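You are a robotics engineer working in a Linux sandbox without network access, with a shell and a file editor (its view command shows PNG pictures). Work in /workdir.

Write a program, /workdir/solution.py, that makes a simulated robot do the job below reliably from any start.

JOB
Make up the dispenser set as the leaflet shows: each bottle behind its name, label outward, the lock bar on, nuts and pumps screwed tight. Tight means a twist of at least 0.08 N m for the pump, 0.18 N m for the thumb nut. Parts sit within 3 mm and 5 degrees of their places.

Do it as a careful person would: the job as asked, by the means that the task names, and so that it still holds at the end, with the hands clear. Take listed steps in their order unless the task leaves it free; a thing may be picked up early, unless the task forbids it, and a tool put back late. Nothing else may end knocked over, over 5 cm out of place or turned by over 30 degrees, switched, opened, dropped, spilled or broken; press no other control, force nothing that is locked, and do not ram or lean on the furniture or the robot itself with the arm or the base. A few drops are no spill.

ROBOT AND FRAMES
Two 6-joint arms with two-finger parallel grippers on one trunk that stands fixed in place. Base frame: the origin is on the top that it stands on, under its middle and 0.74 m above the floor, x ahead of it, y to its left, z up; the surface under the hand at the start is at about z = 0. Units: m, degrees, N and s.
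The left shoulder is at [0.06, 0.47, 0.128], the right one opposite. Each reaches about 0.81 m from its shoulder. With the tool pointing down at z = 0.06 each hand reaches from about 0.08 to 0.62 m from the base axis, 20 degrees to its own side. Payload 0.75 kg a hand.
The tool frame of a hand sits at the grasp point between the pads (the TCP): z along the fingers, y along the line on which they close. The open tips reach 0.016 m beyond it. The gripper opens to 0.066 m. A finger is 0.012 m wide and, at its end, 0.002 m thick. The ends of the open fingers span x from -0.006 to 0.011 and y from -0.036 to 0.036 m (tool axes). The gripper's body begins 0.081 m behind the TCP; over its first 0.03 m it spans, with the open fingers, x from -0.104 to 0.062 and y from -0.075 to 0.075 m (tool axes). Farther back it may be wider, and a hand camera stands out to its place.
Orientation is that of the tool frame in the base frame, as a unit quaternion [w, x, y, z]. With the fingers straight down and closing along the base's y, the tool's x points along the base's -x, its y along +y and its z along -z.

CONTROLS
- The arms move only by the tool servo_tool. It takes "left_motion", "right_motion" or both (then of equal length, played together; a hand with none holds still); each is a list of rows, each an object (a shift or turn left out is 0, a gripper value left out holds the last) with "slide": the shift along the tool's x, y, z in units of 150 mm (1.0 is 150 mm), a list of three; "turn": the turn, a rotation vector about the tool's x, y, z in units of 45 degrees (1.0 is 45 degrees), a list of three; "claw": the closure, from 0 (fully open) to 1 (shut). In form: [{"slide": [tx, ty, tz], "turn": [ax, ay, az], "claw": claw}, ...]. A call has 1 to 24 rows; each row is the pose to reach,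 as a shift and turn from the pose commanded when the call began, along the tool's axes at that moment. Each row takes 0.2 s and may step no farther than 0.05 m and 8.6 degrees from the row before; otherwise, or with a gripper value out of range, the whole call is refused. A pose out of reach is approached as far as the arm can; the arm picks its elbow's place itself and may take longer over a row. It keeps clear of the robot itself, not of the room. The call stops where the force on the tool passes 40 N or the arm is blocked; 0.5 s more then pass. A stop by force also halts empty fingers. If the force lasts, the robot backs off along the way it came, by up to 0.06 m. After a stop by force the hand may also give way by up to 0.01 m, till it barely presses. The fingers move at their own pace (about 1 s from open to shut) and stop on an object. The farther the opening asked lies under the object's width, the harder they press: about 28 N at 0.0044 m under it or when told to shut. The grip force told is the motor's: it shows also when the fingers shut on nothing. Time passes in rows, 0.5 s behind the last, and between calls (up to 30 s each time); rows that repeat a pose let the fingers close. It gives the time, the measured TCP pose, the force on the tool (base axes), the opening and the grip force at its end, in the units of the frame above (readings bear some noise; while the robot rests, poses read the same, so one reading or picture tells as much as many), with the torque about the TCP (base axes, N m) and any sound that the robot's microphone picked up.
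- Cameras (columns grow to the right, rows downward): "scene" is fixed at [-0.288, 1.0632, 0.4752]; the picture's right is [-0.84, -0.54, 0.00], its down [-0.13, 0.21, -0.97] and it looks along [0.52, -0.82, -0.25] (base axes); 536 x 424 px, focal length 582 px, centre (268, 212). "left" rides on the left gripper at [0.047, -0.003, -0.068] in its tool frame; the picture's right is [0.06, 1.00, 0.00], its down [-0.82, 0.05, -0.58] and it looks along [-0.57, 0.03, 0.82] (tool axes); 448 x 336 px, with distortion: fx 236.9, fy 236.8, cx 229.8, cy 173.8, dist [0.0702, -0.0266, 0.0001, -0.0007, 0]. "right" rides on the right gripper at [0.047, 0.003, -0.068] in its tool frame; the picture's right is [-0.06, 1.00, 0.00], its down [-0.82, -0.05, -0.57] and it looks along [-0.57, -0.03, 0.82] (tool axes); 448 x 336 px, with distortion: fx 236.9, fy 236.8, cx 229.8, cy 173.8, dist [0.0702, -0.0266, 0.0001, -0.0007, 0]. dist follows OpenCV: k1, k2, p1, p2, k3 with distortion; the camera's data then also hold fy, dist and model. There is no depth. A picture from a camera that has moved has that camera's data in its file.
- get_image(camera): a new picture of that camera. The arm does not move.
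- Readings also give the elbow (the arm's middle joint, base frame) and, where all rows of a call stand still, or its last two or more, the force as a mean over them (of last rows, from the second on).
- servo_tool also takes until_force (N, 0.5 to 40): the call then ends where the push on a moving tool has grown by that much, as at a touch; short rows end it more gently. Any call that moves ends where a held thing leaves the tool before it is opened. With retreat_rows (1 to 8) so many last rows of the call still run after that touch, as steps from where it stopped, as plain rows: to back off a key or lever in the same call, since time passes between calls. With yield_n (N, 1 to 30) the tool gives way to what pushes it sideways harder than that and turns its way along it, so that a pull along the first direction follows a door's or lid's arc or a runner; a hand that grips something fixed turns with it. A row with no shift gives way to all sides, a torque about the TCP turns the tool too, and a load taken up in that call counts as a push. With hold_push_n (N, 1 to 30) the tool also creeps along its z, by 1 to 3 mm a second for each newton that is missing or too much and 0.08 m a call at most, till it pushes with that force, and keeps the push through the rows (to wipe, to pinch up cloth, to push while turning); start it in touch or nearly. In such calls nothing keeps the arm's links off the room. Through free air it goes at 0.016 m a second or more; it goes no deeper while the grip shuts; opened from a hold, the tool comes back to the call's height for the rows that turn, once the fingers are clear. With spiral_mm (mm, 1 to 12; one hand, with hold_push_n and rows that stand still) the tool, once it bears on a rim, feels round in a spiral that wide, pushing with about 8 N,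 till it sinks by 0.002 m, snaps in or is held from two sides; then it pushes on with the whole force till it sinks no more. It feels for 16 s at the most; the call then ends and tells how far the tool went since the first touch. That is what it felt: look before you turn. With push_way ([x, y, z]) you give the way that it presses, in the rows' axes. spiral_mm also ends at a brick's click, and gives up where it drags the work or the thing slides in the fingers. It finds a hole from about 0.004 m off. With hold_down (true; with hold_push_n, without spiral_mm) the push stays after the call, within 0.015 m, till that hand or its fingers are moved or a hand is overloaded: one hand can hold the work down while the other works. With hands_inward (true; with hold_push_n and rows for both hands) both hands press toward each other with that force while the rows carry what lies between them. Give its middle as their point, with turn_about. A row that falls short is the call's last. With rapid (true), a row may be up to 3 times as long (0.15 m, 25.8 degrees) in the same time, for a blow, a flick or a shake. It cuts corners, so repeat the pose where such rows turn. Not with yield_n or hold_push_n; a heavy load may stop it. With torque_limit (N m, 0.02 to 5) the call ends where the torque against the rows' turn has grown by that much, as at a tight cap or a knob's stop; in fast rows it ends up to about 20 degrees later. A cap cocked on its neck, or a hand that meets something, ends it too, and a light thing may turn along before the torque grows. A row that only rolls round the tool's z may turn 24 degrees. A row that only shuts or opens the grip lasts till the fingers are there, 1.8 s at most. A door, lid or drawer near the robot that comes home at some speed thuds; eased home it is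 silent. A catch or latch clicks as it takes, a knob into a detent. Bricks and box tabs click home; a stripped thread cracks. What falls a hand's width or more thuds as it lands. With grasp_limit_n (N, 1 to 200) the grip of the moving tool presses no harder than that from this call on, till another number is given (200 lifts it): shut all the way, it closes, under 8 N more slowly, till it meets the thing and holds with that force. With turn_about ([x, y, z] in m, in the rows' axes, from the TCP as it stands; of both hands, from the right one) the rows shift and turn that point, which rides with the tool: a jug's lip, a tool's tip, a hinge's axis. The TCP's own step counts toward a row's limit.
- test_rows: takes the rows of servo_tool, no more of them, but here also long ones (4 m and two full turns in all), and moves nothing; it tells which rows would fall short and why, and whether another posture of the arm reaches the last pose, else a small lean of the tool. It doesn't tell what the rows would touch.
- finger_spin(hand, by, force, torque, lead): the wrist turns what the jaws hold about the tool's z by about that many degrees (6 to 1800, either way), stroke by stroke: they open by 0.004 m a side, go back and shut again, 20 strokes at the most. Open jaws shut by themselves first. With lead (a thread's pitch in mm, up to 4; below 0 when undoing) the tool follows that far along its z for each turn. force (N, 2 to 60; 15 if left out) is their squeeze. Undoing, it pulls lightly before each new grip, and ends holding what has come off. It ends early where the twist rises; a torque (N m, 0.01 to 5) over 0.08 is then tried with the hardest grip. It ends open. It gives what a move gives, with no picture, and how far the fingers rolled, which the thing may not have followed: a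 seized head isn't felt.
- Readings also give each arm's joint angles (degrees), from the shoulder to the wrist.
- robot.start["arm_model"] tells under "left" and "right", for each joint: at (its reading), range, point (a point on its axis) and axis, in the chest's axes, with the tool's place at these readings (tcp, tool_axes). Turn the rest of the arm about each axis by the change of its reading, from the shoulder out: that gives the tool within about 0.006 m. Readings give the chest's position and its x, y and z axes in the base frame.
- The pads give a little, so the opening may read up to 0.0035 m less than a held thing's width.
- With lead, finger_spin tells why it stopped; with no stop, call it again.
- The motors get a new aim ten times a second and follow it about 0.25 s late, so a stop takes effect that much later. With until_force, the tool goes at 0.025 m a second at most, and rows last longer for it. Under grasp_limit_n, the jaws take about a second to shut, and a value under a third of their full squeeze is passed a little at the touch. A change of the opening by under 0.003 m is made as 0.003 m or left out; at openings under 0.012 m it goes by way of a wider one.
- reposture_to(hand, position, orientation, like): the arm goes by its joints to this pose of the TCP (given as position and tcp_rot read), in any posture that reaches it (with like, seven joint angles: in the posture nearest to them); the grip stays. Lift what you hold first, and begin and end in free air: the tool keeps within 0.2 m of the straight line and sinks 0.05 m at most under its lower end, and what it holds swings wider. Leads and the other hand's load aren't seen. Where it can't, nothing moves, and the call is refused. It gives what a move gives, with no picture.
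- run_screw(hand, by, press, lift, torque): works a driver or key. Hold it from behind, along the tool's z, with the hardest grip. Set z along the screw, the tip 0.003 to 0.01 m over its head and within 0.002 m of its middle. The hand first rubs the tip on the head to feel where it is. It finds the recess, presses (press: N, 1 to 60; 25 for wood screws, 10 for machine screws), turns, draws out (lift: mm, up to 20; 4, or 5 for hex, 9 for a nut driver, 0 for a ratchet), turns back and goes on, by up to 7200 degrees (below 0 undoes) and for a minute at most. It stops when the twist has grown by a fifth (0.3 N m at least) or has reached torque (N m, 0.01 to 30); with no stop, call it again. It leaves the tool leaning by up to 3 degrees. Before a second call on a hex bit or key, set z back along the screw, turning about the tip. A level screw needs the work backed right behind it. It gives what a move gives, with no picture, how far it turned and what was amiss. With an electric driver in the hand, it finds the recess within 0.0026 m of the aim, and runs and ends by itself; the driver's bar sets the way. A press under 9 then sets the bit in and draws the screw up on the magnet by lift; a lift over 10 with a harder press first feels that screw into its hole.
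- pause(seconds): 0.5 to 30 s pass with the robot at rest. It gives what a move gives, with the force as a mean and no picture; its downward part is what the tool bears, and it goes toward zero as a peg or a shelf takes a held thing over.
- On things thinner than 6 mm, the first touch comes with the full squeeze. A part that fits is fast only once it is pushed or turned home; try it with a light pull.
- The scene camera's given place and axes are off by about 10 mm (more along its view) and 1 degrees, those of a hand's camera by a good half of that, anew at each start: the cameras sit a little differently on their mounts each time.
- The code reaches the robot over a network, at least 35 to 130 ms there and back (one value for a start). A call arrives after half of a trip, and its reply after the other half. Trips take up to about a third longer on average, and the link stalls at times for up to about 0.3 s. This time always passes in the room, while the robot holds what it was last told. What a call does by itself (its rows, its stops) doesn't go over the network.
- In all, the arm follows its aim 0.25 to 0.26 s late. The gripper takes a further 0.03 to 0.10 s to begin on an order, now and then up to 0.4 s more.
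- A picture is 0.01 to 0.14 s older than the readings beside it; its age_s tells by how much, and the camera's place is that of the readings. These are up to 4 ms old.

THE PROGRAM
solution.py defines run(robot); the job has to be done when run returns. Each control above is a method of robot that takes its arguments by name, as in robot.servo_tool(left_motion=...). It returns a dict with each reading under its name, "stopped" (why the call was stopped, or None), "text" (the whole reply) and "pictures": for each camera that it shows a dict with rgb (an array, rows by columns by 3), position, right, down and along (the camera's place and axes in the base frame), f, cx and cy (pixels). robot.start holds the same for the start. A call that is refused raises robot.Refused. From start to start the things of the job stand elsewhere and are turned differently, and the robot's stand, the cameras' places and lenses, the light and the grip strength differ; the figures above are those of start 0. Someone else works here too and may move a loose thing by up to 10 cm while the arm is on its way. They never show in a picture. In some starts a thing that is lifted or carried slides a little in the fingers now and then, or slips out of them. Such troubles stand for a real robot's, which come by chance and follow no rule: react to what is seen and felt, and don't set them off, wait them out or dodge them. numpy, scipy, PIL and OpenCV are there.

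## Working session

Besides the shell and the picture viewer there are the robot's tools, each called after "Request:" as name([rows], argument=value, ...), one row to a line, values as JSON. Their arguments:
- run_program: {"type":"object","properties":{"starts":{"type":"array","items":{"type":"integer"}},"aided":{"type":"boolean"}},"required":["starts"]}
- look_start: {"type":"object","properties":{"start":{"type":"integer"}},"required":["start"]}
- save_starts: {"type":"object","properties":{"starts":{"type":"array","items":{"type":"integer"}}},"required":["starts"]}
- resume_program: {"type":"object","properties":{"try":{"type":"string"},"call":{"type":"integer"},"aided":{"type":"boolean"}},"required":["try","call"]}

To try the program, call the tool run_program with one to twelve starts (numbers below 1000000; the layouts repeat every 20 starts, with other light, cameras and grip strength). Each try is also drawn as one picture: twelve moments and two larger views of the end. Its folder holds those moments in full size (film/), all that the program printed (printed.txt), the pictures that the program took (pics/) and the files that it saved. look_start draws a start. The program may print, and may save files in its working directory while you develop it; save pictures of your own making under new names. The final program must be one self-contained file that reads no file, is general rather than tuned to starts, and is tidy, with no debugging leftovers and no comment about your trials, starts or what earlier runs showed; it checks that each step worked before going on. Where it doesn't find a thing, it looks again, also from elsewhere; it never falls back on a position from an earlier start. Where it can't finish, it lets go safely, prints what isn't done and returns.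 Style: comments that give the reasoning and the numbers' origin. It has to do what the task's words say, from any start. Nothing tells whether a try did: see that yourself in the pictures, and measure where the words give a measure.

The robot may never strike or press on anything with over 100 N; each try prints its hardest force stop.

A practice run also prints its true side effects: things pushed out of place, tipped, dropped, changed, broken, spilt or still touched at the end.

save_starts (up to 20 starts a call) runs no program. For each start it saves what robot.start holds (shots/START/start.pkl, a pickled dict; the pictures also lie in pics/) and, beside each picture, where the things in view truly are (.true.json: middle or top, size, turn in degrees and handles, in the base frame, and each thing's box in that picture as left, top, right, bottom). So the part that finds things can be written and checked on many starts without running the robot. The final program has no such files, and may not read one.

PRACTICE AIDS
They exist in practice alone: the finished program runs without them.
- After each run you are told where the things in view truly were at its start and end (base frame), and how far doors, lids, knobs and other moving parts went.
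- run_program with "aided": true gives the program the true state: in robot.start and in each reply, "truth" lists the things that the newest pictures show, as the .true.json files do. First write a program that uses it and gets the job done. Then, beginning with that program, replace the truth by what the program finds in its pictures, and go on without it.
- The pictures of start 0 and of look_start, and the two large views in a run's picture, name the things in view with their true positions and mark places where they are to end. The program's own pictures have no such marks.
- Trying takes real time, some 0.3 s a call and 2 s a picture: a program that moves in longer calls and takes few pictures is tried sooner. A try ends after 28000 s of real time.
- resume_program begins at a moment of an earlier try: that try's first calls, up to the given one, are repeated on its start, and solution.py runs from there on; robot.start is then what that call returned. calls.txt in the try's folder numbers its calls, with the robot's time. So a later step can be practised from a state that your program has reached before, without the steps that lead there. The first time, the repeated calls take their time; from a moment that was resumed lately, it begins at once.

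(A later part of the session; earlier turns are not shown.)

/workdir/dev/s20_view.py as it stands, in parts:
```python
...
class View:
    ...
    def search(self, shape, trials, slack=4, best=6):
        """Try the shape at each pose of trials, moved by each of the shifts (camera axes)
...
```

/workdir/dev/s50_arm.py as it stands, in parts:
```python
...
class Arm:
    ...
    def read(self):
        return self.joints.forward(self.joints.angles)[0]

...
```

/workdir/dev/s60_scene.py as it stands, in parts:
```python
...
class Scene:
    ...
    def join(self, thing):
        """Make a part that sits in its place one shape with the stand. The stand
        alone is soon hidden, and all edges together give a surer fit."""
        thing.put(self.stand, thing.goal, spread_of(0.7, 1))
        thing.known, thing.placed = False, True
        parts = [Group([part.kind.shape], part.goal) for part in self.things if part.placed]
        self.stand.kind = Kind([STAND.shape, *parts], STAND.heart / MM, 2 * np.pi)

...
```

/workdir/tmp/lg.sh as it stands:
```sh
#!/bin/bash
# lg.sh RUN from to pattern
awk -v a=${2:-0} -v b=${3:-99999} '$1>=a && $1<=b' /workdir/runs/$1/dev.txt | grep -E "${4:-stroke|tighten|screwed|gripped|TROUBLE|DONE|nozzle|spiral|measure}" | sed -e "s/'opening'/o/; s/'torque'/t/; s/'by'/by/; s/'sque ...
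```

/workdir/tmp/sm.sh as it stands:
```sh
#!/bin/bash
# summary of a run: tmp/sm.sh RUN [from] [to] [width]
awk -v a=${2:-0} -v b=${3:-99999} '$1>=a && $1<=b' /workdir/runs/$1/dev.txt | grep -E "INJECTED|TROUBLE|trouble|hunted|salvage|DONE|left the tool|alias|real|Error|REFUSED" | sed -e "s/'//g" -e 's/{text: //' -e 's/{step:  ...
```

```bash
cd /workdir; for s in 211 218 212 220 221 222 223 224 225 226; do echo "== $s"; bash tmp/sm.sh 052_start$s 0 9999 170 | grep -v DONE; done
```

```text
== 211
725 real 1304 cpu 113
== 218
 24 trouble the right arm was stopped: right hand out of reach, approached as far as the arm can}
854 real 1365 cpu 110
== 212
 25 trouble the left arm was stopped: left hand out of reach, approached as far as the arm can}
749 real 1274 cpu 115
== 220
 25 trouble the left arm was stopped: left hand out of reach, approached as far as the arm can}
382 CALL servo_tool {} t 606.8 stopped in row 5 (left hand): the held thing left the tool; the commanded pose is now the measured one
382 l go [419.4 302.7 58.8] hd -25 lean 1 off [-1.1 0.8 -5.7] [0.4 0.6 0.0] F [0.0 0.2 0.2] lag [0.1 -0.6 -0.3 -0.0 -0.1 0.1] mv [0.1 -2.1 -2.1 -0.1 5.0 0.1] stopped in r
382 TROUBLE the left arm was stopped: stopped in row 5 (left hand): the held thing left the tool; the commanded pose i}
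393 hunted thumb nut, at: [415.9 305.8 3.4] yaw 0.2 tilt 2.6}
826 real 1382 cpu 126
== 221
796 real 1337 cpu 126
== 222
761 real 1276 cpu 116
== 223
 25 CALL servo_tool {} t 44.7 stopped in row 4 (left hand): the held thing left the tool; the commanded pose is now the measured one
 25 l go [65.5 -26.3 66.0] hd -0 lean 0 off [-1.9 1.8 -1.3] [0.2 -0.4 -0.4] F [0.0 -2.7 0.4] lag [0.1 -0.3 -0.0 0.2 0.0 -0.1] mv [7.5 0.7 -1.1 1.5 0.3 3.7] stopped in row
 27 trouble the left arm was stopped: stopped in row 4 (left hand): the held thing left the tool; the commanded pose i}
 29 alias {matches: [0.5752, 0.3774, 0.8449]}
510 TROUBLE the left arm was stopped: left hand out of reach, approached as far as the arm can}
883 real 1426 cpu 129
== 224
 24 trouble the right arm was stopped: right hand out of reach, approached as far as the arm can}
264 TROUBLE the thumb nut does not go onto its thread}
282 hunted thumb nut, at: [326.0 305.7 4.2] yaw -0.5 tilt 3.1}
729 salvage {side: right, lean: 5.0, hand: [455.7 -303.7 119.0] yaw -167.9 tilt 4.9, to: [139.5 5.4 135.4] yaw -159.6 tilt 0.2, then: [140.0 4.1 156.6] yaw 110.4 tilt 5.2
752 TROUBLE the pump had to be moved first}
762 hunted pump, at: [142.0 2.7 129.0] yaw -158.8 tilt 3.4}
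856 real 1465 cpu 153
== 225
246 TROUBLE the thumb nut does not go onto its thread}
264 hunted thumb nut, at: [395.4 283.2 1.9] yaw 0.4 tilt 3.0}
943 real 1505 cpu 128
== 226
 26 trouble the left arm was stopped: left hand out of reach, approached as far as the arm can}
449 salvage {side: right, lean: 5.0, hand: [452.1 -296.9 121.5] yaw -152.5 tilt 4.7, to: [158.8 -12.0 134.2] yaw 10.6 tilt 0.2, then: [157.8 -10.9 155.4] yaw -49.4 tilt 4
478 TROUBLE the pump had to be moved first}
488 hunted pump, at: [157.9 -11.0 124.9] yaw 9.8 tilt 1.1}
812 real 1344 cpu 142
```

```bash
cd /workdir && for s in 211 218 212 220 221 222 223 224 225 226; do echo "== $s"; grep -E " tighten | screwed " runs/052_start$s/dev.txt | sed -e "s/'//g" | python3 -c "
import sys,re
o=[]
for l in sys.stdin:
    if 'tighten' in l: o.append('pk%.2f'%max(eval(re.search(r'\[.*\]',l)[0])))
    else: o.append('T%s |'%re.search(r'total: ([\d.]+)',l)[1][:4])
print(' '.join(o))"; grep -E "DONE" runs/052_start$s/dev.txt | awk '{print $1}' | tr '\n' ' ' | (read -a n; for c in ${n[7]} ${n[9]} ${n[12]}; do awk -v c=$c '$1<=c' runs/052_start$s/dev.txt | grep "OK  stand" | tail -1 | sed 's/.*\[/[/' | tr '\n' ' '; done; echo); done; grep slacken runs/052_start212/dev.txt | sed -e "s/'//g" | head -24
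```

```text
== 211
pk0.24 T2187 | pk0.36 T2197 | pk0.32 T737. | pk0.24 T741. | pk0.37 T726. |
[216.7 0.4 -0.2] yaw -168.1 tilt 0.5 [216.6 6.0 0.5] yaw -167.5 tilt 0.1 [216.0 8.4 0.6] yaw -167.6 tilt 0.1 
== 218
pk0.18 pk0.23 pk0.22 pk0.19 T2287 | pk0.25 T2241 | pk0.31 T732. | pk0.17 T725. | pk0.18 T732. |
[224.1 6.1 -0.5] yaw 10.3 tilt 0.3 [224.3 8.7 0.5] yaw 10.2 tilt 0.3 [225.1 14.4 0.8] yaw 13.7 tilt 0.3 
== 212
pk0.24 T2196 | pk0.29 T2209 | pk0.20 T736. | pk0.27 T738. | pk0.31 T723. |
[238.2 -3.4 -1.6] yaw -170.2 tilt 0.6 [235.8 -1.2 0.4] yaw -167.9 tilt 0.1 [235.7 4.5 0.9] yaw -168.7 tilt 0.3 
== 220
pk0.30 T2213 | pk0.25 T2189 | pk0.16 T732. | pk0.23 T719. | pk0.22 T738. |
[238.3 0.8 -0.7] yaw 10.3 tilt 0.1 [239.0 -0.7 0.1] yaw 10.5 tilt 0.2 [240.3 3.1 0.4] yaw 10.9 tilt 0.3 
== 221
pk0.21 pk0.24 T2198 | pk0.32 T2178 | pk0.16 T718. | pk0.20 T738. | pk0.44 T723. |
[211.0 -1.4 0.6] yaw 11.3 tilt 0.1 [211.4 -2.0 0.3] yaw 10.7 tilt 0.2 [211.7 1.1 0.6] yaw 11.7 tilt 0.3 
== 222
pk0.36 T2187 | pk0.33 T2223 | pk0.18 T733. | pk0.29 T722. | pk0.17 T712. |
[214.9 5.5 -2.4] yaw 12.6 tilt 0.4 [216.3 5.6 -0.4] yaw 13.4 tilt 0.1 [216.8 8.0 0.6] yaw 13.7 tilt 0.3 
== 223
pk0.21 pk0.21 pk0.24 T2292 | pk0.28 T2235 | pk0.24 T732. | pk0.20 T751. | pk0.19 T739. |
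[201.1 -9.2 -0.3] yaw -172.9 tilt 0.5 [199.9 -3.7 -0.8] yaw -171.7 tilt 0.3 [199.9 -2.7 0.8] yaw -171.7 tilt 0.2 
== 224
pk0.37 T2213 | pk0.37 T2203 | pk0.36 T720. | pk0.35 T723. | pk0.28 T733. |
[209.0 -3.5 -0.5] yaw -172.2 tilt 0.3 [208.6 -1.5 0.5] yaw -171.3 tilt 0.1 [205.6 10.4 0.8] yaw -174.5 tilt 0.2 
== 225
pk0.18 pk0.21 pk0.19 T2282 | pk0.20 pk0.18 pk0.16 pk0.20 T2300 | pk0.23 T749. | pk0.20 T747. | pk0.17 T737. |
[225.4 -5.8 -0.1] yaw -167.0 tilt 0.3 [224.6 -6.1 0.0] yaw -166.9 tilt 0.5 [224.8 -4.9 1.1] yaw -167.1 tilt 0.6 
== 226
pk0.30 T2210 | pk0.35 T2196 | pk0.31 T740. | pk0.20 T722. | pk0.34 T739. |
[223.4 -0.8 0.2] yaw 10.5 tilt 0.4 [224.2 -1.8 -0.2] yaw 10.2 tilt 0.3 [225.0 4.2 0.2] yaw 11.7 tilt 0.4 
232 slacken {before: [-5.2, 9.2, -2.3], after: [4.1, -5.0, 1.9], moved: [0.9, -1.2, 0.1]}
243 slacken {before: [-3.2, 5.8, -2.8], after: [0.2, -1.7, 0.3], moved: [0.1, -0.4, -0.6]}
250 slacken {before: [6.8, -10.7, 1.2], after: [3.0, -5.8, 1.7], moved: [0.3, -0.2, -1.8]}
258 slacken {before: [-1.9, 2.3, -2.0], after: [4.6, -8.6, 2.1], moved: [0.7, -0.9, -1.4]}
265 slacken {before: [5.8, -10.3, 2.3], after: [3.4, -6.5, 0.9], moved: [0.2, 0.0, -0.0]}
272 slacken {before: [3.1, -5.1, -1.5], after: [4.3, -5.6, 1.9], moved: [-0.7, 1.6, -3.4]}
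280 slacken {before: [5.3, -9.6, 1.6], after: [4.4, -7.6, 1.5], moved: [-0.0, -0.1, -2.8]}
287 slacken {before: [6.3, -7.9, 1.7], after: [3.0, -4.8, 0.9], moved: [0.5, -0.3, -0.2]}
297 slacken {before: [0.9, -0.4, 2.1], after: [-1.5, 1.9, 0.0], moved: [-0.4, 0.3, -0.9]}
351 slacken {before: [-1.0, 0.4, -0.1], after: [-1.5, 0.3, 0.7], moved: [0.1, 0.0, -0.0]}
360 slacken {before: [0.3, -1.5, -1.1], after: [0.6, -5.7, 1.8], moved: [0.1, -0.7, -0.5]}
367 slacken {before: [1.6, -10.0, 0.4], after: [-0.8, -0.9, 0.8], moved: [-0.3, -0.3, -0.7]}
374 slacken {before: [1.2, -9.0, 1.4], after: [0.6, -1.4, -0.5], moved: [-0.2, 0.3, 0.0]}
381 slacken {before: [1.8, -9.8, 0.3], after: [-0.5, 3.3, -0.5], moved: [0.1, 0.9, 0.2]}
387 slacken {before: [-0.8, 5.1, -1.4], after: [-0.4, -1.6, 1.0], moved: [-0.4, -0.3, -0.0]}
393 slacken {before: [0.2, -2.4, -0.3], after: [0.9, -2.8, 1.4], moved: [-0.9, -0.4, -0.0]}
400 slacken {before: [0.1, -6.6, -1.4], after: [-0.2, -1.6, 1.9], moved: [-0.7, -0.2, -1.4]}
411 slacken {before: [-0.5, 1.4, 0.8], after: [-0.1, 3.9, -0.6], moved: [-0.3, 0.7, -0.1]}
472 slacken {before: [-1.9, -2.7, -1.9], after: [5.5, 10.8, 1.8], moved: [0.4, 0.9, -2.6]}
485 slacken {before: [5.0, 10.6, 1.4], after: [-2.1, -2.9, 0.0], moved: [-0.3, -1.0, -2.0]}
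498 slacken {before: [0.9, 0.7, 0.7], after: [-1.0, -5.2, -1.1], moved: [-1.1, -0.6, 0.1]}
513 slacken {before: [1.3, 1.6, -1.8], after: [0.5, 3.6, 1.9], moved: [-0.1, -0.1, 0.2]}
525 slacken {before: [-1.0, -2.7, 1.4], after: [-3.5, -7.5, -2.2], moved: [-0.4, -0.4, 0.5]}
532 slacken {before: [-5.5, -11.9, -3.1], after: [-3.6, -7.9, -2.9], moved: [-0.4, -0.3, 0.8]}
```

```bash
cd /workdir && for s in 211 218 212 221 223 224 225 226; do echo "== $s"; grep -E " tighten | screwed |gripped|stroke" runs/052_start$s/dev.txt | sed -e "s/'//g" | python3 -c "
import sys,re
k=0;last=None
for l in sys.stdin:
    if 'gripped' in l: g=re.search(r'opening: ([\d.]+), squeeze: ([\d.]+)',l).groups(); tot=[];op=[]
    elif 'stroke' in l:
        m=re.search(r'total: ([\d.]+), torque: ([-\d.]+), opening: ([\d.]+)',l); tot.append(float(m[1])); op.append(float(m[3]))
    elif 'tighten' in l:
        if k<2: print(l.split()[0],'sq',g[1],'from %.0f'%tot[0],' '.join('%.2f'%x for x in eval(re.search(r'\[.*\]',l)[0])[1:]),'fr',re.search(r'friction: ([\d.]+)',l)[1],'open',' '.join('%.1f'%(x*1000) for x in op))
    else: k+=1; print('  --') if k<3 else 0
"; done
```

```text
== 211
313 sq 33.4 from 2167 0.14 0.07 0.12 0.01 0.20 0.20 0.20 0.24 fr 0.105 open 25.0 24.8 24.7 24.4 24.4 24.4 24.4 24.4
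  --
412 sq 33.4 from 2189 0.24 0.26 0.33 0.36 fr 0.11 open 24.4 24.4 24.4 24.4
  --
== 218
326 sq 24.5 from 2167 0.08 0.14 0.11 0.17 0.18 0.17 0.15 fr 0.11 open 24.6 24.6 24.6 24.6 24.6 24.6 24.9
345 sq 24.2 from 2197 0.15 0.23 0.19 0.16 fr 0.11 open 24.3 24.6 24.6 24.9
373 sq 23.9 from 2222 0.16 0.22 0.17 0.14 0.13 0.13 0.04 0.02 -0.01 0.01 0.13 fr 0.11 open 24.6 24.6 24.9 24.9 25.2 25.2 24.9 24.9 24.6 24.3 24.3
398 sq 23.7 from 2257 0.04 -0.01 0.00 0.04 0.12 0.19 0.13 0.19 0.12 0.12 0.07 fr 0.11 open 24.9 24.9 24.6 24.6 24.6 24.6 24.9 24.9 25.2 25.2 25.2
  --
527 sq 23.6 from 2211 0.14 0.25 0.20 0.18 0.12 0.12 0.09 0.08 -0.01 -0.04 0.10 fr 0.11 open 24.6 24.6 24.6 24.9 24.9 25.2 25.2 24.9 24.9 24.6 24.6
  --
== 212
309 sq 26.2 from 2167 0.06 0.07 0.07 0.07 0.10 0.12 0.12 0.17 0.21 0.24 0.21 fr 0.115 open 24.8 24.8 24.4 24.4 24.4 24.4 24.4 24.4 24.4 24.8 24.8
  --
416 sq 26.5 from 2200 0.22 0.29 0.23 0.18 fr 0.11 open 24.4 24.8 24.8 25.1
  --
== 221
358 sq 23.3 from 2167 0.14 0.15 0.20 0.21 0.18 fr 0.105 open 24.6 24.6 24.6 24.6 25.0
380 sq 23.2 from 2183 0.17 0.09 0.24 0.20 0.14 0.15 fr 0.105 open 24.6 24.6 24.6 25.0 25.0 25.0
  --
483 sq 22.5 from 2167 0.11 0.16 0.17 0.22 0.32 fr 0.09 open 24.6 24.6 24.6 24.6 24.6
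  --
== 223
376 sq 19.5 from 2196 0.21 0.14 0.17 0.13 0.14 0.04 0.02 0.00 0.03 0.09 0.10 fr 0.09 open 24.8 24.8 25.1 25.1 25.1 25.1 25.1 24.8 24.5 24.5 24.5
404 sq 19.7 from 2229 0.15 0.19 0.07 0.09 0.11 0.05 0.00 0.00 0.12 0.18 0.21 fr 0.09 open 24.8 25.1 25.1 25.1 25.1 25.1 24.8 24.8 24.5 24.5 24.8
430 sq 20.0 from 2262 0.22 0.19 0.13 0.10 0.09 0.09 0.05 0.00 0.02 0.15 0.24 fr 0.09 open 24.8 24.8 25.1 25.1 25.1 25.1 25.1 24.8 24.5 24.5 24.5
  --
571 sq 19.7 from 2206 0.22 0.28 0.14 0.10 0.09 0.11 0.08 0.05 -0.02 0.08 0.15 fr 0.11 open 24.5 24.8 24.8 25.1 25.1 25.1 25.1 25.1 24.8 24.5 24.5
  --
== 224
396 sq 31.1 from 2204 0.20 0.30 0.28 0.37 fr 0.09 open 24.4 24.4 24.4 24.4
  --
514 sq 31.1 from 2195 0.21 0.23 0.32 0.37 fr 0.1 open 24.4 24.4 24.4 24.4
  --
== 225
368 sq 21.7 from 2203 0.18 0.15 0.15 0.18 fr 0.1 open 24.5 24.9 25.1 25.1
395 sq 21.7 from 2216 0.21 0.18 0.16 0.09 0.07 0.09 0.03 -0.05 -0.03 0.07 0.14 fr 0.1 open 24.5 24.9 25.1 25.1 25.1 25.1 25.1 24.9 24.5 24.5 24.5
426 sq 22.6 from 2252 0.18 0.19 0.17 0.09 0.09 0.06 0.02 -0.01 -0.04 0.07 0.17 fr 0.1 open 24.5 24.7 24.9 25.1 25.1 25.1 25.1 24.9 24.7 24.5 24.5
  --
543 sq 22.7 from 2191 0.12 0.12 0.20 0.18 0.14 0.16 0.11 0.10 0.06 0.01 0.02 fr 0.1 open 24.5 24.5 24.5 24.7 24.9 25.1 25.1 25.1 25.1 24.9 24.7
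568 sq 21.9 from 2225 0.18 0.18 0.15 0.08 0.11 0.07 0.03 -0.05 0.06 0.15 fr 0.1 open 24.7 24.9 25.1 25.1 25.1 25.1 24.9 24.7 24.5 24.5
596 sq 21.8 from 2256 0.16 0.16 0.14 0.14 0.12 0.07 0.05 0.07 -0.03 0.05 0.14 fr 0.1 open 24.5 24.7 24.9 25.1 25.1 25.1 25.1 24.9 24.5 24.5 24.5
616 sq 22.2 from 2291 0.20 0.17 0.18 0.15 fr 0.1 open 24.5 24.7 24.9 25.1
  --
== 226
328 sq 33.2 from 2202 0.18 0.27 0.28 0.30 fr 0.11 open 24.4 24.4 24.4 24.4
  --
440 sq 33.1 from 2188 0.19 0.33 0.35 0.27 fr 0.11 open 24.4 24.4 24.4 24.4
  --
```

```bash
cd /workdir && grep -l "finger_spin" runs/*/dev.txt | head -20; grep -h "CALL finger_spin" runs/*/dev.txt | cut -c1-420 | tail -24; grep -h "torque_limit" runs/*/dev.txt | grep -v "0.07}" | cut -c1-260 | tail -30
```

```text
runs/027_start9/dev.txt
314 CALL finger_spin {'hand': 'left', 'by': 720, 'force': 15, 'torque': 0.25, 'lead': 1.0} t 462.8 fingers rolled: 133.0 | strokes: 5 | stopped: the arm has no room for the strokes
316 CALL finger_spin {'hand': 'left', 'by': 720, 'force': 15, 'torque': 0.25, 'lead': 1.0} t 487.3 fingers rolled: 3.0 | strokes: 3 | stopped: the arm has no room for the strokes
318 CALL finger_spin {'hand': 'left', 'by': 720, 'force': 15, 'torque': 0.25, 'lead': 1.0} t 511.7 fingers rolled: 3.0 | strokes: 3 | stopped: the arm has no room for the strokes
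320 CALL finger_spin {'hand': 'left', 'by': 720, 'force': 15, 'torque': 0.25, 'lead': 1.0} t 575.0 fingers rolled: 3.0 | strokes: 3
244 CALL servo_tool {'torque_limit': 0.126} t 373.5 
248 CALL servo_tool {'torque_limit': 0.126} t 386.5 
252 CALL servo_tool {'torque_limit': 0.126} t 399.4 
256 CALL servo_tool {'torque_limit': 0.126} t 411.1 
260 CALL servo_tool {'torque_limit': 0.126} t 422.9 
264 CALL servo_tool {'torque_limit': 0.126} t 434.7 
268 CALL servo_tool {'torque_limit': 0.126} t 442.2 stopped in row 4 (left hand): the torque grew by the amount asked; the commanded pose is now the measured one
303 CALL servo_tool {'torque_limit': 0.126} t 483.3 stopped in row 8 (left hand): the held thing left the tool; the commanded pose is now the measured one
353 CALL servo_tool {'torque_limit': 0.126} t 546.0 stopped in row 4 (left hand): the torque grew by the amount asked; the commanded pose is now the measured one
432 CALL servo_tool {'torque_limit': 0.126} t 663.7 
436 CALL servo_tool {'torque_limit': 0.126} t 675.8 
440 CALL servo_tool {'torque_limit': 0.126} t 686.3 stopped in row 14 (left hand): the held thing left the tool; the commanded pose is now the measured one
458 CALL servo_tool {'torque_limit': 0.126} t 714.0 
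462 CALL servo_tool {'torque_limit': 0.126} t 725.8 
466 CALL servo_tool {'torque_limit': 0.126} t 738.2 
470 CALL servo_tool {'torque_limit': 0.126} t 750.6 
474 CALL servo_tool {'torque_limit': 0.126} t 762.3 
478 CALL servo_tool {'torque_limit': 0.126} t 774.5 
482 CALL servo_tool {'torque_limit': 0.126} t 789.1 
486 CALL servo_tool {'torque_limit': 0.126} t 797.4 stopped in row 9 (left hand): the torque grew by the amount asked; the commanded pose is now the measured one
247 CALL servo_tool {'torque_limit': 0.126} t 370.8 
255 CALL servo_tool {'torque_limit': 0.126} t 384.8 
263 CALL servo_tool {'torque_limit': 0.126} t 400.3 
270 CALL servo_tool {'torque_limit': 0.126} t 414.0 
275 CALL servo_tool {'torque_limit': 0.126} t 426.2 
281 CALL servo_tool {'torque_limit': 0.126} t 438.2 
288 CALL servo_tool {'torque_limit': 0.126} t 452.3 
293 CALL servo_tool {'torque_limit': 0.126} t 462.3 
294 CALL servo_tool {'torque_limit': 0.126} t 467.7 
295 CALL servo_tool {'torque_limit': 0.126} t 474.9 stopped in row 21 (left hand): the held thing left the tool; the commanded pose is now the measured one
```

```bash
cd /workdir && for f in dev/e9.py dev/e10.py dev/e11.py dev/e12.py dev/e13.py dev/e14.py dev/e15.py; do echo "## $f"; head -c 1300 $f; done
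```

```text
## dev/e9.py
def resume(job):
    arm=job.left
    nut=[n for n in job.nuts if n.parent is job.stand][0]
    nut.put(job.stand,nut.goal,spread_of((.3,.3,.5),.3))
    job.bar.put(job.stand,job.bar.goal,spread_of((.4,.4,.2),(.1,.05,.15)))
    arm.go(shifted(arm.pose,0.05*UP),opening=GAPE)
    for hd,d,lean in ((-80,0.12,8),(-80,0.15,30),(-80,0.16,55),(-80,0.17,70),(-40,0.16,55),(-110,0.16,40)):
        T=vantage(nut.middle,hd*DEG,d,lean*DEG)
        if arm.solve(T) is None or job.clearance(T,GAPE)<0.008: say('skip',hd,lean,job.clearance(T,GAPE)); continue
        arm.go(arm.eased(shifted(T,0.02*UP)),T); v=arm.view(); job.track(v,job.stand); job.track(v,job.bar); job.track(v,nut); job.astray(nut)
    pass
## dev/e10.py
def resume(job):
    arm=job.right
    job.bar.put(job.stand,job.bar.goal,spread_of((.4,.4,.2),(.1,.05,.15)))
    for b in job.bottles: b.put(job.stand,b.goal,spread_of((.5,.5,.2),(.3,.3,1)))
    def truth():
        return [(t['centre'],t['yaw'],t['tilt'],t['foot_top_z']) for t in _Dev.replies[-1][2]['truth'] if t['name']=='pump' and t['centre'][1]>-.08]
    p=job.pumps[2]; bottle=job.bottles[0]
    v=job.look_at(arm,carry(p.pose,mm(0,0,30)),0,0.14,-10*DEG)
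    p.loosen(spread_of((4,4,1),(1,1,5))); job.track(v,p); job.find_nozzle(v,p); job.track(v,p)
    grip=hand_pose(mm(0,0,23),-90*DEG)
    if arm.solve(p.pose@grip) is None: grip=hand_pose(mm(0,0,23),90*DEG)
    job.pick(arm,p,grip,32*MM,48*MM,1.2*MM)
    arm.go(shifted(arm.pose,0.09*UP),pace=0.012); job.check_hold(arm)
    # heading 90 at the goal
    yaw=wrap(100*DEG-heading_of(-grip[:3,0])-yaw_of(job.stand.pose))
    p.goal=upright(bottle.goal[0,3],0,0.135,yaw)
    def at(h):
        T=job.stand.pose@shifted(p.goal,h*UP)@inverse(p.at)
        return arm.eased(T,carry(p.at,(0,0,-min(h,TUBE))))
    def look(tag):
        job.measure(arm); rel=p.seen_from(job.stand)
        say(tag,'tip',_f(carry(rel,(0,0,-TUBE))-p.goal[:3,3],1000),'collar',_f(rel[:3,3]-p.goal[:3,3],1000),truth())
    job.travel(arm,at(0.1)); job.watch(arm); l## dev/e11.py
def resume(job):
    arm=job.right; p=arm.held
    def truth():
        return [(t['centre'],t['yaw'],t['tilt'],t['foot_top_z'][1]) for t in _Dev.replies[-1][2]['truth'] if t['name']=='pump' and t['centre'][1]>-.08]
    job.park(job.left)
    say(_f(arm.joints.angles/DEG))
    stop=False
    for i in range(7):
        for k in range(2):
            left=(165*DEG-arm.joints.sense*arm.joints.angles[5])
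            if left<10*DEG: break
            a,r=arm.roll(min(left,180*DEG),8*DEG,torque_limit=0.1)
            arm.view(); say('fwd',round(a/DEG),_p(arm.pose),r['right_wrist_force'],r['right_wrist_torque'],arm.opening,truth())
            if r['halted']: stop=True; break
        if arm.adrift: arm.relax()
        arm.set_fingers(46*MM)
        if arm.held: p.attach(job.stand,spread_of(1,1)); arm.held=None
        here=arm.pose
        arm.go(arm.eased(shifted(here,0.04*UP)),pace=0.01)
        v=arm.view(); say('open',truth())
        if stop: break
        arm.roll(-330*DEG if 0 else -180*DEG)
        T=hand_pose(carry(job.stand.pose,p.goal[:3,3]*(1,1,0)+(0,0,0.148-0.002*i)),heading_of(-arm.pose[:3,0]))
        arm.go(T,pace=0.01); arm.settle(T,1*MM); arm.set_fingers(0)
## dev/e12.py
def resume(job):
    arm=job.right
    def truth():
        return [(t['yaw'],t['foot_top_z'][1]) for t in _Dev.replies[-1][2]['truth'] if t['name']=='pump' and t['centre'][1]>-.08]+[t['yaw'] for t in _Dev.replies[-1][2]['truth'] if 'shampoo' in t['name']]
    def step(d,tag):
        a,r=arm.roll(d*DEG,8*DEG)
        v=arm.view()
        say(tag,round(a/DEG,1),'J6',round(arm.joints.angles[5]/DEG,1),r['right_wrist_torque'][2],arm.opening,truth(),[k for k in r if not k.startswith(('left','right','chest','time','text','pic','stopped','halted'))])
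    step(145,'run')
    for i in range(8): step(3,'tight')
    arm.set_fingers(46*MM); step(-2,'free'); step(-20,'free'); arm.set_fingers(0)
    for i in range(9): step(3,'tight')
## dev/e13.py
def resume(job):
    for t in job.things: t.turned=None; t.placed=False
    for t in job.bottles+[job.bar]: job.join(t)
    for s in list(job.steps())[8:]: job.persist(*s[1:]); note('DONE',step=s[0])
    job.park(job.right)
## dev/e14.py
def resume(job):
    job.bar.put(job.stand,job.bar.goal,spread_of((.4,.4,.2),(.1,.05,.15)))
    for b in job.bottles: b.put(job.stand,b.goal,spread_of((.5,.5,.2),(.3,.3,1)))
    arm=job.left; nut=job.nuts[0]; th=THREADS[NUT]
    job.locate_nut(nut); home=None
    across = wrap(yaw_of(job.stand.pose), np.pi) - 90 * DEG
    nut.goal = upright(-POST, 0, BAR_SEAT + BAR_THICKNESS, across - yaw_of(job.stand.pose))
    def hand(): return _f((six(DOWN@nut.at)/[MM,MM,MM,DEG,DEG,DEG])[[0,2,4]])
    for tips,push in CFG:
        if nut.parent is None: nut.turn(job.outward(arm, nut.middle) - yaw_of(nut.pose))
        job.pick(arm,nut,hand_pose(mm(0,0,16+tips),0),26*MM,42*MM,1.2*MM)
        home=nut.home=nut.home if home is None else home
        arm.go(shifted(arm.pose,0.02*UP),pace=0.004); job.check_hold(arm)
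        if arm.pose[1,3]>0.15: job.travel(arm,job.hand_for(arm,nut.goal,0.04)); job.measure(arm)
        arm.go(job.hand_for(arm, nut.goal, th.rim + 15 * MM), pace=0.005); job.measure(arm); h0=hand()
        arm.settle(job.hand_for(arm, nut.goal, th.rim + 7 * MM), 1 * MM, [nut.at[:3, 3]], 4)
        arm.go(job.hand_for(arm, nut.goal, th.rim -1 * MM), pace=0.002)
        o1=off=job.measure(arm)[0]; h1=hand()
        r=arm.call("servo_tool", left_motion=[{}] * 4, hold_push_n=push, spiral## dev/e15.py


def run(robot):
    job = Job(robot)
    rng = np.random.default_rng(int(abs(robot.start['left_position'][0]) * 1e4))
    for s in list(job.steps())[:4]:
        job.persist(*s[1:])

    def drop(arm, T):
        thing = arm.held
        arm.go(shifted(arm.pose, (0.09 if thing.kind is PUMP else 0.03) * UP))
        plain, share = arm.call, rng.uniform(0.05, 0.9)
        if not job.other(arm).parked:
            job.park(job.other(arm))

        def call(control, **o):
            rows = o.get(arm.side + '_motion')
            if rows and len(rows) > 6:
                for r in rows[int(share * len(rows)):]:
                    r['claw'] = 0.0
            return plain(control, **o)
        arm.call = call
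        try:
            job.travel(arm, T)
        except Trouble as t:
            pass
        arm.call = plain
        say('DROPPED', thing.name, _p(arm.pose))
        thing.attach(None, 0); thing.known = False; thing.placed = False; arm.held = None
        arm.relax(); arm.set_fingers(GAPE)
        arm.go(arm.eased(raised(arm.pose, 0.2)))

    def attempt(f, *a):
        try:
            f(*a)
        except Trouble as t:
            say('TROUBLE', t)
            job.free_hands()

    def nut(nut, end):
        arm = job.left
        nut.turn(job.outward(arm, nut.middle) -
```

```bash
cd /workdir && bash tmp/lg.sh 052_start225 335 372 "stroke|tighten|gripped|slacken|CALL| go " 190; bash tmp/lg.sh 052_start226 305 330 "stroke|tighten|gripped|slacken|CALL" 190; cat shots/0/*left*.true.json 2>/dev/null | head -c 1500; ls shots | head
```

```text
335 CALL servo_tool {torque_limit: 0.07} t 554.1 
335 stroke {by: 284.2938, total: 1421.4438, t: 0.08, o: 0.0251}
339 slacken {before: [-2.1, 1.2, -0.8], after: [-0.8, 2.9, -0.5], moved: [-0.1, 0.6, 0.1]}
340 gripped {o: 0.0245, sq: 21.9}
341 CALL servo_tool {torque_limit: 0.07} t 568.1 
341 stroke {by: 283.7703, total: 1705.2141, t: 0.08, o: 0.0245}
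345 l go [341.9 23.5 138.3] hd 102 lean 0 off [0.7 -0.3 1.2] [-0.2 -0.5 0.1] F [6.9 -9.9 1.7] lag [-0.3 -1.9 -0.4 0.3 0.3 -0.3] mv [-0.1 -0.9 1.0 0.1 -1.0 -0.0] 
346 slacken {before: [6.9, -9.9, 1.7], after: [-1.6, 2.5, -2.3], moved: [-0.7, 0.2, -0.6]}
347 gripped {o: 0.0251, sq: 22.0}
348 CALL servo_tool {torque_limit: 0.07} t 585.2 
348 stroke {by: 284.1135, total: 1989.3276, t: 0.1, o: 0.0251}
352 slacken {before: [0.6, -1.1, -0.9], after: [0.6, -1.8, 1.5], moved: [-0.5, 0.4, -0.3]}
353 gripped {o: 0.0249, sq: 22.4}
354 CALL servo_tool {torque_limit: 0.07} t 596.3 
354 stroke {by: 110.0766, total: 2099.4041, t: 0.13, o: 0.0245}
355 CALL servo_tool {torque_limit: 0.07} t 601.7 
355 stroke {by: 64.7961, total: 2164.2002, t: 0.1, o: 0.0245}
356 CALL servo_tool {torque_limit: 0.07} t 607.3 stopped in row 14 (left hand): the torque grew by the amount asked; the commanded pose is now the measured one
356 stroke {by: 36.3091, total: 2200.5093, t: -0.1, o: 0.0245}
359 CALL reposture_to {hand: left, position: [0.344533102421476, 0.013714911730032475, 0.16036858548128252], orientation: [0.050715692030377686, 0.8083354197094242, 0.585584619323701, -0.033
360 l go [342.1 19.6 136.7] hd -109 lean 0 off [1.9 2.7 6.6] [-0.5 -0.1 0.6] F [-4.6 8.8 -3.4] lag [0.3 -0.4 -1.2 -0.2 0.2 0.2] mv [0.4 1.9 -4.5 -1.1 3.5 1.0] 
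361 l go [342.1 19.6 136.7] hd -109 lean 0 off [0.8 0.4 2.3] [-0.3 -0.2 0.2] F [-4.8 7.8 -1.6] lag [0.3 -0.4 -1.3 -0.1 0.2 -0.5] mv [0.3 0.5 -0.0 -0.1 -0.3 -0.1] 
362 l go [342.1 19.6 136.7] hd -109 lean 0 off [0.4 1.0 0.9] [0.1 0.0 -0.2] F [-5.2 10.1 -2.2] lag [0.3 -0.4 -1.2 0.0 0.1 -0.2] mv [0.0 0.3 -0.2 -0.1 0.4 -0.4] 
363 slacken {before: [-5.2, 10.1, -2.2], after: [3.0, -5.3, 1.7], moved: [0.7, -1.7, 1.7]}
364 gripped {o: 0.0245, sq: 21.7}
365 stroke {by: 2.2482, total: 2202.7576, t: 0.28, o: 0.0245}
366 stroke {by: 2.8374, total: 2205.595, t: 0.25, o: 0.0249}
367 stroke {by: 3.1695, total: 2208.7645, t: 0.25, o: 0.0251}
368 stroke {by: 3.1552, total: 2211.9197, t: 0.28, o: 0.0251}
368 tighten {twists: [0.0, 0.18, 0.15, 0.15, 0.18], friction: 0.1}
372 l go [342.5 23.2 136.9] hd 101 lean 0 off [-4.2 -4.8 -3.7] [0.2 0.0 -0.2] F [5.7 -10.2 2.8] lag [-0.6 -1.9 0.0 0.2 0.0 -0.8] mv [-0.4 -1.9 4.3 1.0 -3.7 -0.5] 
307 slacken {before: [-0.7, 3.0, 0.0], after: [0.2, 1.4, -1.1], moved: [-0.9, 1.2, 0.6]}
308 gripped {o: 0.0244, sq: 32.5}
309 CALL servo_tool {torque_limit: 0.07} t 514.5 
309 stroke {by: 284.0246, total: 1985.9005, t: 0.12, o: 0.0244}
313 slacken {before: [0.5, -1.8, 0.5], after: [0.6, -1.9, 0.3], moved: [-0.4, 0.4, 0.5]}
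314 gripped {o: 0.0248, sq: 33.1}
315 CALL servo_tool {torque_limit: 0.07} t 525.6 
315 stroke {by: 113.4103, total: 2099.3108, t: 0.08, o: 0.0248}
316 CALL servo_tool {torque_limit: 0.07} t 531.0 
316 stroke {by: 64.9489, total: 2164.2597, t: 0.09, o: 0.0248}
317 CALL servo_tool {torque_limit: 0.07} t 536.5 stopped in row 14 (left hand): the torque grew by the amount asked; the commanded pose is now the measured one
317 stroke {by: 35.1323, total: 2199.392, t: -0.24, o: 0.0241}
320 CALL reposture_to {hand: left, position: [0.10730907914010807, -0.02873490266105949, 0.15014741571758403], orientation: [0.02756547090390061, 0.9330737619571664, 0.35829280711214717, -0.
323 slacken {before: [-1.2, 5.5, -1.0], after: [-0.3, -0.7, 1.6], moved: [-0.2, 0.2, -0.4]}
324 gripped {o: 0.0244, sq: 33.2}
325 stroke {by: 2.5663, total: 2201.9583, t: 0.29, o: 0.0244}
326 stroke {by: 2.7941, total: 2204.7524, t: 0.38, o: 0.0244}
327 stroke {by: 3.1095, total: 2207.8619, t: 0.39, o: 0.0244}
328 stroke {by: 3.0233, total: 2210.8852, t: 0.41, o: 0.0244}
328 tighten {twists: [0.0, 0.18, 0.27, 0.28, 0.3], friction: 0.11}
0
1
10
11
12
13
14
15
16
17
```

```bash
cd /workdir && cp solution.py tmp/sol052.py && cat > solution.py <<'EOF'
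import numpy as np
def run(robot):
    def show(tag,r):
        p=robot.get_image(camera='left')
        P=np.array(p['left_position'])
        n=[t for t in p['truth'] if t['name']=='thumb nut' and np.hypot(*(np.array(t['centre'])-P)[:2])<.03]
        s=[t['yaw'] for t in p['truth'] if t['name']=='dispenser stand']
        tq=np.mean([robot.pause(seconds=.5)['left_wrist_torque'][2] for _ in range(1)])
        print(tag,'j',r['left_joint angles'][6],'tq',r['left_wrist_torque'][2],tq,'o',r['left_opening'],r['left_finger_force'],[(t['yaw'],t['foot_top_z']) for t in n],s,(r['stopped'] or '')[:60])
    def roll(d,rows=1,**k):
        return robot.servo_tool(left_motion=[{'turn':[0,0,d/45*min(1,(i+1)/rows)]} for i in range(rows+1)],**k)
    def claw(c): return robot.servo_tool(left_motion=[{'claw':c}])
    def regrip(back):
        claw(.4); roll(-back-3); roll(3); show('grip',claw(1))
    show('start',robot.pause(seconds=.5))
    for i in range(8): show('slow',roll(1.5))
    regrip(12)
    show('slow12',roll(12,12)); regrip(12)
    show('fast',roll(20)); regrip(20)
    show('rapid',roll(25,rapid=True)); regrip(25)
    for lim in (.17,.2,.23):
        j=robot.pause(seconds=.5)['left_joint angles'][6]
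        r=roll(15,15,torque_limit=lim); show('limit%.2f'%lim,r); regrip(abs(r['left_joint angles'][6]-j))
    r=robot.finger_spin(hand='left',by=20,force=60,torque=.3,lead=1.0); show('spin',r); print([l for l in r['text'].split('\n') if not l.startswith(('left_','right_','chest'))])
EOF
```

```text
(no output)
```

Request:
resume_program(try="052_start225", call=364, aided=true)

```text
start 225: the program crashed; ended at 616 s after 2 calls; force stops 0; side effects: soap nut1 is still touched; picture: runs/053_start225/film.png
truly, at the start (base frame, m): dispenser stand middle [0.327, 0.06, 0.064], turned 169.0 degrees; shampoo bottle middle [0.361, 0.368, 0.068], turned -97.0 degrees; conditioner bottle middle [0.46, 0.357, 0.068], turned -97.0 degrees; body wash bottle middle [0.261, 0.38, 0.068], turned -97.0 degrees; lock bar middle [0.371, -0.197, 0.024], turned -8.0 degrees; pump middle [0.268, -0.273, 0.074], turned -98.0 degrees; pump middle [0.352, -0.285, 0.074], turned -98.0 degrees; pump middle [0.436, -0.297, 0.074], turned -98.0 degrees; thumb nut middle [0.301, 0.29, 0.016], turned -7.0 degrees; thumb nut middle [0.4, 0.278, 0.016], turned -7.0 degrees; blue bottle tray middle [0.357, 0.334, 0.007], turned -97.0 degrees; blue pump tray middle [0.365, -0.241, 0.047], turned -98.0 degrees; dispenser leaflet middle [0.673, -0.012, 0.133], turned -93.0 degrees
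truly, at the end (base frame, m): dispenser stand middle [0.228, -0.008, 0.064], turned -167.0 degrees; shampoo bottle middle [0.292, 0.007, 0.074], turned -167.0 degrees; conditioner bottle middle [0.228, -0.008, 0.074], turned -167.0 degrees; body wash bottle middle [0.163, -0.022, 0.074], turned -167.0 degrees; lock bar middle [0.228, -0.006, 0.112], turned 13.0 degrees; pump middle [0.268, -0.273, 0.074], turned -98.0 degrees; pump middle [0.352, -0.285, 0.074], turned -98.0 degrees; pump middle [0.436, -0.297, 0.074], turned -98.0 degrees; thumb nut middle [0.301, 0.29, 0.016], turned -7.0 degrees; thumb nut middle [0.347, 0.019, 0.125], turned -92.0 degrees; blue pump tray middle [0.365, -0.241, 0.047], turned -98.0 degrees; dispenser leaflet middle [0.673, -0.012, 0.133], turned -93.0 degrees; blue bottle tray middle [0.357, 0.333, 0.007], turned -97.0 degrees
Traceback (most recent call last):
  File "solution.py", line 15, in run
    show('start',robot.pause(seconds=.5))
    ~~~~^^^^^^^^^^^^^^^^^^^^^^^^^^^^^^^^^
  File "solution.py", line 5, in show
    P=np.array(p['left_position'])
               ~^^^^^^^^^^^^^^^^^
KeyError: 'left_position'
```

```bash
cd /workdir && sed -i "s/P=np.array(p\['left_position'\])/P=np.array(r['left_position'])/" solution.py
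```

```text
(no output)
```

Request:
resume_program(try="052_start225", call=364, aided=true)

```text
start 225: the program crashed; ended at 661 s after 56 calls; force stops 0; side effects: none; picture: runs/054_start225/film.png
truly, at the start (base frame, m): dispenser stand middle [0.327, 0.06, 0.064], turned 169.0 degrees; shampoo bottle middle [0.361, 0.368, 0.068], turned -97.0 degrees; conditioner bottle middle [0.46, 0.357, 0.068], turned -97.0 degrees; body wash bottle middle [0.261, 0.38, 0.068], turned -97.0 degrees; lock bar middle [0.371, -0.197, 0.024], turned -8.0 degrees; pump middle [0.268, -0.273, 0.074], turned -98.0 degrees; pump middle [0.352, -0.285, 0.074], turned -98.0 degrees; pump middle [0.436, -0.297, 0.074], turned -98.0 degrees; thumb nut middle [0.301, 0.29, 0.016], turned -7.0 degrees; thumb nut middle [0.4, 0.278, 0.016], turned -7.0 degrees; blue bottle tray middle [0.357, 0.334, 0.007], turned -97.0 degrees; blue pump tray middle [0.365, -0.241, 0.047], turned -98.0 degrees; dispenser leaflet middle [0.673, -0.012, 0.133], turned -93.0 degrees
truly, at the end (base frame, m): dispenser stand middle [0.228, -0.007, 0.064], turned -167.0 degrees; shampoo bottle middle [0.292, 0.008, 0.074], turned -167.0 degrees; conditioner bottle middle [0.228, -0.008, 0.074], turned -167.0 degrees; body wash bottle middle [0.163, -0.022, 0.074], turned -167.0 degrees; lock bar middle [0.228, -0.006, 0.112], turned 13.0 degrees; pump middle [0.268, -0.273, 0.074], turned -98.0 degrees; pump middle [0.352, -0.285, 0.074], turned -98.0 degrees; pump middle [0.436, -0.297, 0.074], turned -98.0 degrees; thumb nut middle [0.301, 0.29, 0.016], turned -7.0 degrees; thumb nut middle [0.347, 0.02, 0.125], turned -98.0 degrees; blue pump tray middle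 [0.365, -0.241, 0.047], turned -98.0 degrees; dispenser leaflet middle [0.673, -0.012, 0.133], turned -93.0 degrees; blue bottle tray middle [0.357, 0.333, 0.007], turned -97.0 degrees
start j -51.0 tq 0.05 0.03 o 0.0245 22.3 [(-92.0, [0.116, 0.135])] [-167.0] 
slow j -52.0 tq 0.34 0.25 o 0.0245 22.1 [(-92.0, [0.116, 0.135])] [-167.0] 
slow j -53.3 tq 0.35 0.22 o 0.0245 21.3 [(-93.0, [0.116, 0.135])] [-167.0] 
slow j -54.5 tq 0.28 0.22 o 0.0245 22.8 [(-94.0, [0.116, 0.135])] [-167.0] 
slow j -56.4 tq 0.27 0.16 o 0.0249 21.5 [(-95.0, [0.116, 0.135])] [-167.0] 
slow j -57.8 tq 0.26 0.2 o 0.0249 22.0 [(-95.0, [0.116, 0.135])] [-167.0] 
slow j -59.2 tq 0.26 0.21 o 0.0249 21.9 [(-95.0, [0.116, 0.135])] [-167.0] 
slow j -61.1 tq 0.24 0.22 o 0.0251 22.1 [(-95.0, [0.116, 0.135])] [-167.0] 
slow j -62.7 tq 0.25 0.21 o 0.0251 21.9 [(-96.0, [0.116, 0.135])] [-167.0] 
grip j -51.2 tq 0.05 0.09 o 0.0243 21.8 [(-96.0, [0.116, 0.135])] [-167.0] 
slow12 j -62.5 tq 0.26 0.19 o 0.0249 22.1 [(-96.0, [0.116, 0.135])] [-167.0] 
grip j -51.0 tq 0.01 0.02 o 0.0243 21.5 [(-97.0, [0.116, 0.135])] [-167.0] 
fast j -70.7 tq 0.07 0.08 o 0.0247 21.7 [(-98.0, [0.116, 0.135])] [-167.0] 
grip j -51.0 tq 0.0 0.0 o 0.0245 22.0 [(-98.0, [0.116, 0.135])] [-167.0] 
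rapid j -75.6 tq 0.22 0.19 o 0.0239 22.6 [(-98.0, [0.116, 0.135])] [-167.0] 
Traceback (most recent call last):
  File "solution.py", line 20, in run
    show('rapid',roll(25,rapid=True)); regrip(25)
                                       ~~~~~~^^^^
  File "solution.py", line 14, in regrip
    claw(.4); roll(-back-3); roll(3); show('grip',claw(1))
              ~~~~^^^^^^^^^
  File "solution.py", line 11, in roll
    return robot.servo_tool(left_motion=[{'turn':[0,0,d/45*min(1,(i+1)/rows)]} for i in range(rows+1)],**k)
           ~~~~~~~~~~~~~~~~^^^^^^^^^^^^^^^^^^^^^^^^^^^^^^^^^^^^^^^^^^^^^^^^^^^^^^^^^^^^^^^^^^^^^^^^^^^^^^^^
Refused: row 1 steps farther than a row can; nothing moved
```

```bash
cd /workdir && python3 - <<'EOF'
s=open('solution.py').read()
s=s[:s.index("    show('start'")]
s=s.replace("roll(-back-3)","roll(-back-3,3)")
s+='''    show('start',robot.pause(seconds=.5))
    for lim in (.15,.18,.21,.24,.27,.3):
        j=robot.pause(seconds=.5)['left_joint angles'][6]
        r=roll(15,5,torque_limit=lim); show('limit%.2f'%lim,r); regrip(abs(r['left_joint angles'][6]-j))
    claw(.4); roll(-3); show('grip',claw(1))
    for i in range(14): show('undo',roll(-2))
    for i in range(16): show('redo',roll(2))
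'''
open('solution.py','w').write(s)
EOF
```

```text
(no output)
```

Request:
resume_program(try="052_start225", call=364, aided=true)

```text
start 225: the program ran to its end; ended at 748 s after 158 calls; force stops 0; side effects: soap nut1 is still touched; picture: runs/055_start225/film.png
truly, at the start (base frame, m): dispenser stand middle [0.327, 0.06, 0.064], turned 169.0 degrees; shampoo bottle middle [0.361, 0.368, 0.068], turned -97.0 degrees; conditioner bottle middle [0.46, 0.357, 0.068], turned -97.0 degrees; body wash bottle middle [0.261, 0.38, 0.068], turned -97.0 degrees; lock bar middle [0.371, -0.197, 0.024], turned -8.0 degrees; pump middle [0.268, -0.273, 0.074], turned -98.0 degrees; pump middle [0.352, -0.285, 0.074], turned -98.0 degrees; pump middle [0.436, -0.297, 0.074], turned -98.0 degrees; thumb nut middle [0.301, 0.29, 0.016], turned -7.0 degrees; thumb nut middle [0.4, 0.278, 0.016], turned -7.0 degrees; blue bottle tray middle [0.357, 0.334, 0.007], turned -97.0 degrees; blue pump tray middle [0.365, -0.241, 0.047], turned -98.0 degrees; dispenser leaflet middle [0.673, -0.012, 0.133], turned -93.0 degrees
truly, at the end (base frame, m): dispenser stand middle [0.228, -0.007, 0.064], turned -167.0 degrees; shampoo bottle middle [0.292, 0.007, 0.074], turned -167.0 degrees; conditioner bottle middle [0.228, -0.008, 0.074], turned -167.0 degrees; body wash bottle middle [0.163, -0.022, 0.074], turned -167.0 degrees; lock bar middle [0.228, -0.006, 0.112], turned 13.0 degrees; pump middle [0.268, -0.273, 0.074], turned -98.0 degrees; pump middle [0.352, -0.285, 0.074], turned -98.0 degrees; pump middle [0.436, -0.297, 0.074], turned -98.0 degrees; thumb nut middle [0.301, 0.29, 0.016], turned -7.0 degrees; thumb nut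 middle [0.347, 0.019, 0.125], turned -96.0 degrees; blue pump tray middle [0.365, -0.241, 0.047], turned -98.0 degrees; dispenser leaflet middle [0.673, -0.012, 0.133], turned -93.0 degrees; blue bottle tray middle [0.357, 0.333, 0.007], turned -97.0 degrees
0251 22.3 [(-97.0, [0.116, 0.135])] [-167.0] 
grip j -52.0 tq 0.09 0.08 o 0.0245 22.0 [(-97.0, [0.116, 0.135])] [-167.0] 
grip j -49.6 tq -0.14 -0.12 o 0.0245 22.3 [(-97.0, [0.116, 0.135])] [-167.0] 
undo j -48.2 tq -0.35 -0.19 o 0.0247 22.0 [(-97.0, [0.116, 0.135])] [-167.0] 
undo j -46.1 tq -0.29 -0.16 o 0.0249 22.3 [(-96.0, [0.116, 0.135])] [-167.0] 
undo j -44.1 tq -0.25 -0.2 o 0.0249 21.8 [(-96.0, [0.116, 0.135])] [-167.0] 
undo j -42.1 tq -0.21 -0.13 o 0.0251 22.3 [(-95.0, [0.116, 0.135])] [-167.0] 
undo j -39.9 tq -0.25 -0.14 o 0.0251 21.7 [(-95.0, [0.116, 0.135])] [-167.0] 
undo j -37.8 tq -0.23 -0.15 o 0.0251 22.4 [(-95.0, [0.116, 0.135])] [-167.0] 
undo j -35.7 tq -0.2 -0.13 o 0.0251 21.6 [(-95.0, [0.116, 0.135])] [-167.0] 
undo j -34.0 tq -0.14 -0.09 o 0.0251 22.1 [(-94.0, [0.116, 0.135])] [-167.0] 
undo j -31.6 tq -0.16 -0.1 o 0.0251 22.0 [(-94.0, [0.116, 0.135])] [-167.0] 
undo j -29.9 tq -0.13 -0.12 o 0.0251 22.1 [(-94.0, [0.116, 0.135])] [-167.0] 
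undo j -27.8 tq -0.13 -0.13 o 0.0249 22.0 [(-94.0, [0.116, 0.135])] [-167.0] 
undo j -25.5 tq -0.1 -0.04 o 0.0247 22.0 [(-94.0, [0.116, 0.135])] [-167.0] 
undo j -23.7 tq -0.16 -0.09 o 0.0245 22.0 [(-94.0, [0.116, 0.135])] [-167.0] 
undo j -21.9 tq -0.17 -0.11 o 0.0245 21.5 [(-94.0, [0.116, 0.135])] [-167.0] 
redo j -22.5 tq 0.23 0.17 o 0.0245 21.6 [(-94.0, [0.116, 0.135])] [-167.0] 
redo j -24.5 tq 0.32 0.2 o 0.0245 21.9 [(-94.0, [0.116, 0.135])] [-167.0] 
redo j -26.3 tq 0.25 0.21 o 0.0247 21.5 [(-95.0, [0.116, 0.135])] [-167.0] 
redo j -28.6 tq 0.22 0.18 o 0.0249 21.6 [(-95.0, [0.116, 0.135])] [-167.0] 
redo j -30.6 tq 0.19 0.2 o 0.0251 21.8 [(-95.0, [0.116, 0.135])] [-167.0] 
redo j -32.4 tq 0.23 0.18 o 0.0251 22.0 [(-96.0, [0.116, 0.135])] [-167.0] 
redo j -34.3 tq 0.23 0.13 o 0.0251 21.5 [(-96.0, [0.116, 0.135])] [-167.0] 
redo j -36.4 tq 0.22 0.14 o 0.0251 21.7 [(-96.0, [0.116, 0.135])] [-167.0] 
redo j -38.5 tq 0.2 0.17 o 0.0251 21.9 [(-96.0, [0.116, 0.135])] [-167.0] 
redo j -40.7 tq 0.15 0.12 o 0.0251 21.3 [(-96.0, [0.116, 0.135])] [-167.0] 
redo j -42.7 tq 0.15 0.15 o 0.0251 21.8 [(-96.0, [0.116, 0.135])] [-167.0] 
redo j -44.5 tq 0.12 0.08 o 0.0249 22.0 [(-96.0, [0.116, 0.135])] [-167.0] 
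redo j -46.6 tq 0.07 0.07 o 0.0249 21.7 [(-96.0, [0.116, 0.135])] [-167.0] 
redo j -48.8 tq 0.07 0.01 o 0.0245 22.4 [(-96.0, [0.116, 0.135])] [-167.0] 
redo j -50.9 tq 0.16 0.1 o 0.0245 21.6 [(-96.0, [0.116, 0.135])] [-167.0] 
redo j -52.8 tq 0.21 0.18 o 0.0245 21.7 [(-96.0, [0.116, 0.135])] [-167.0]
```

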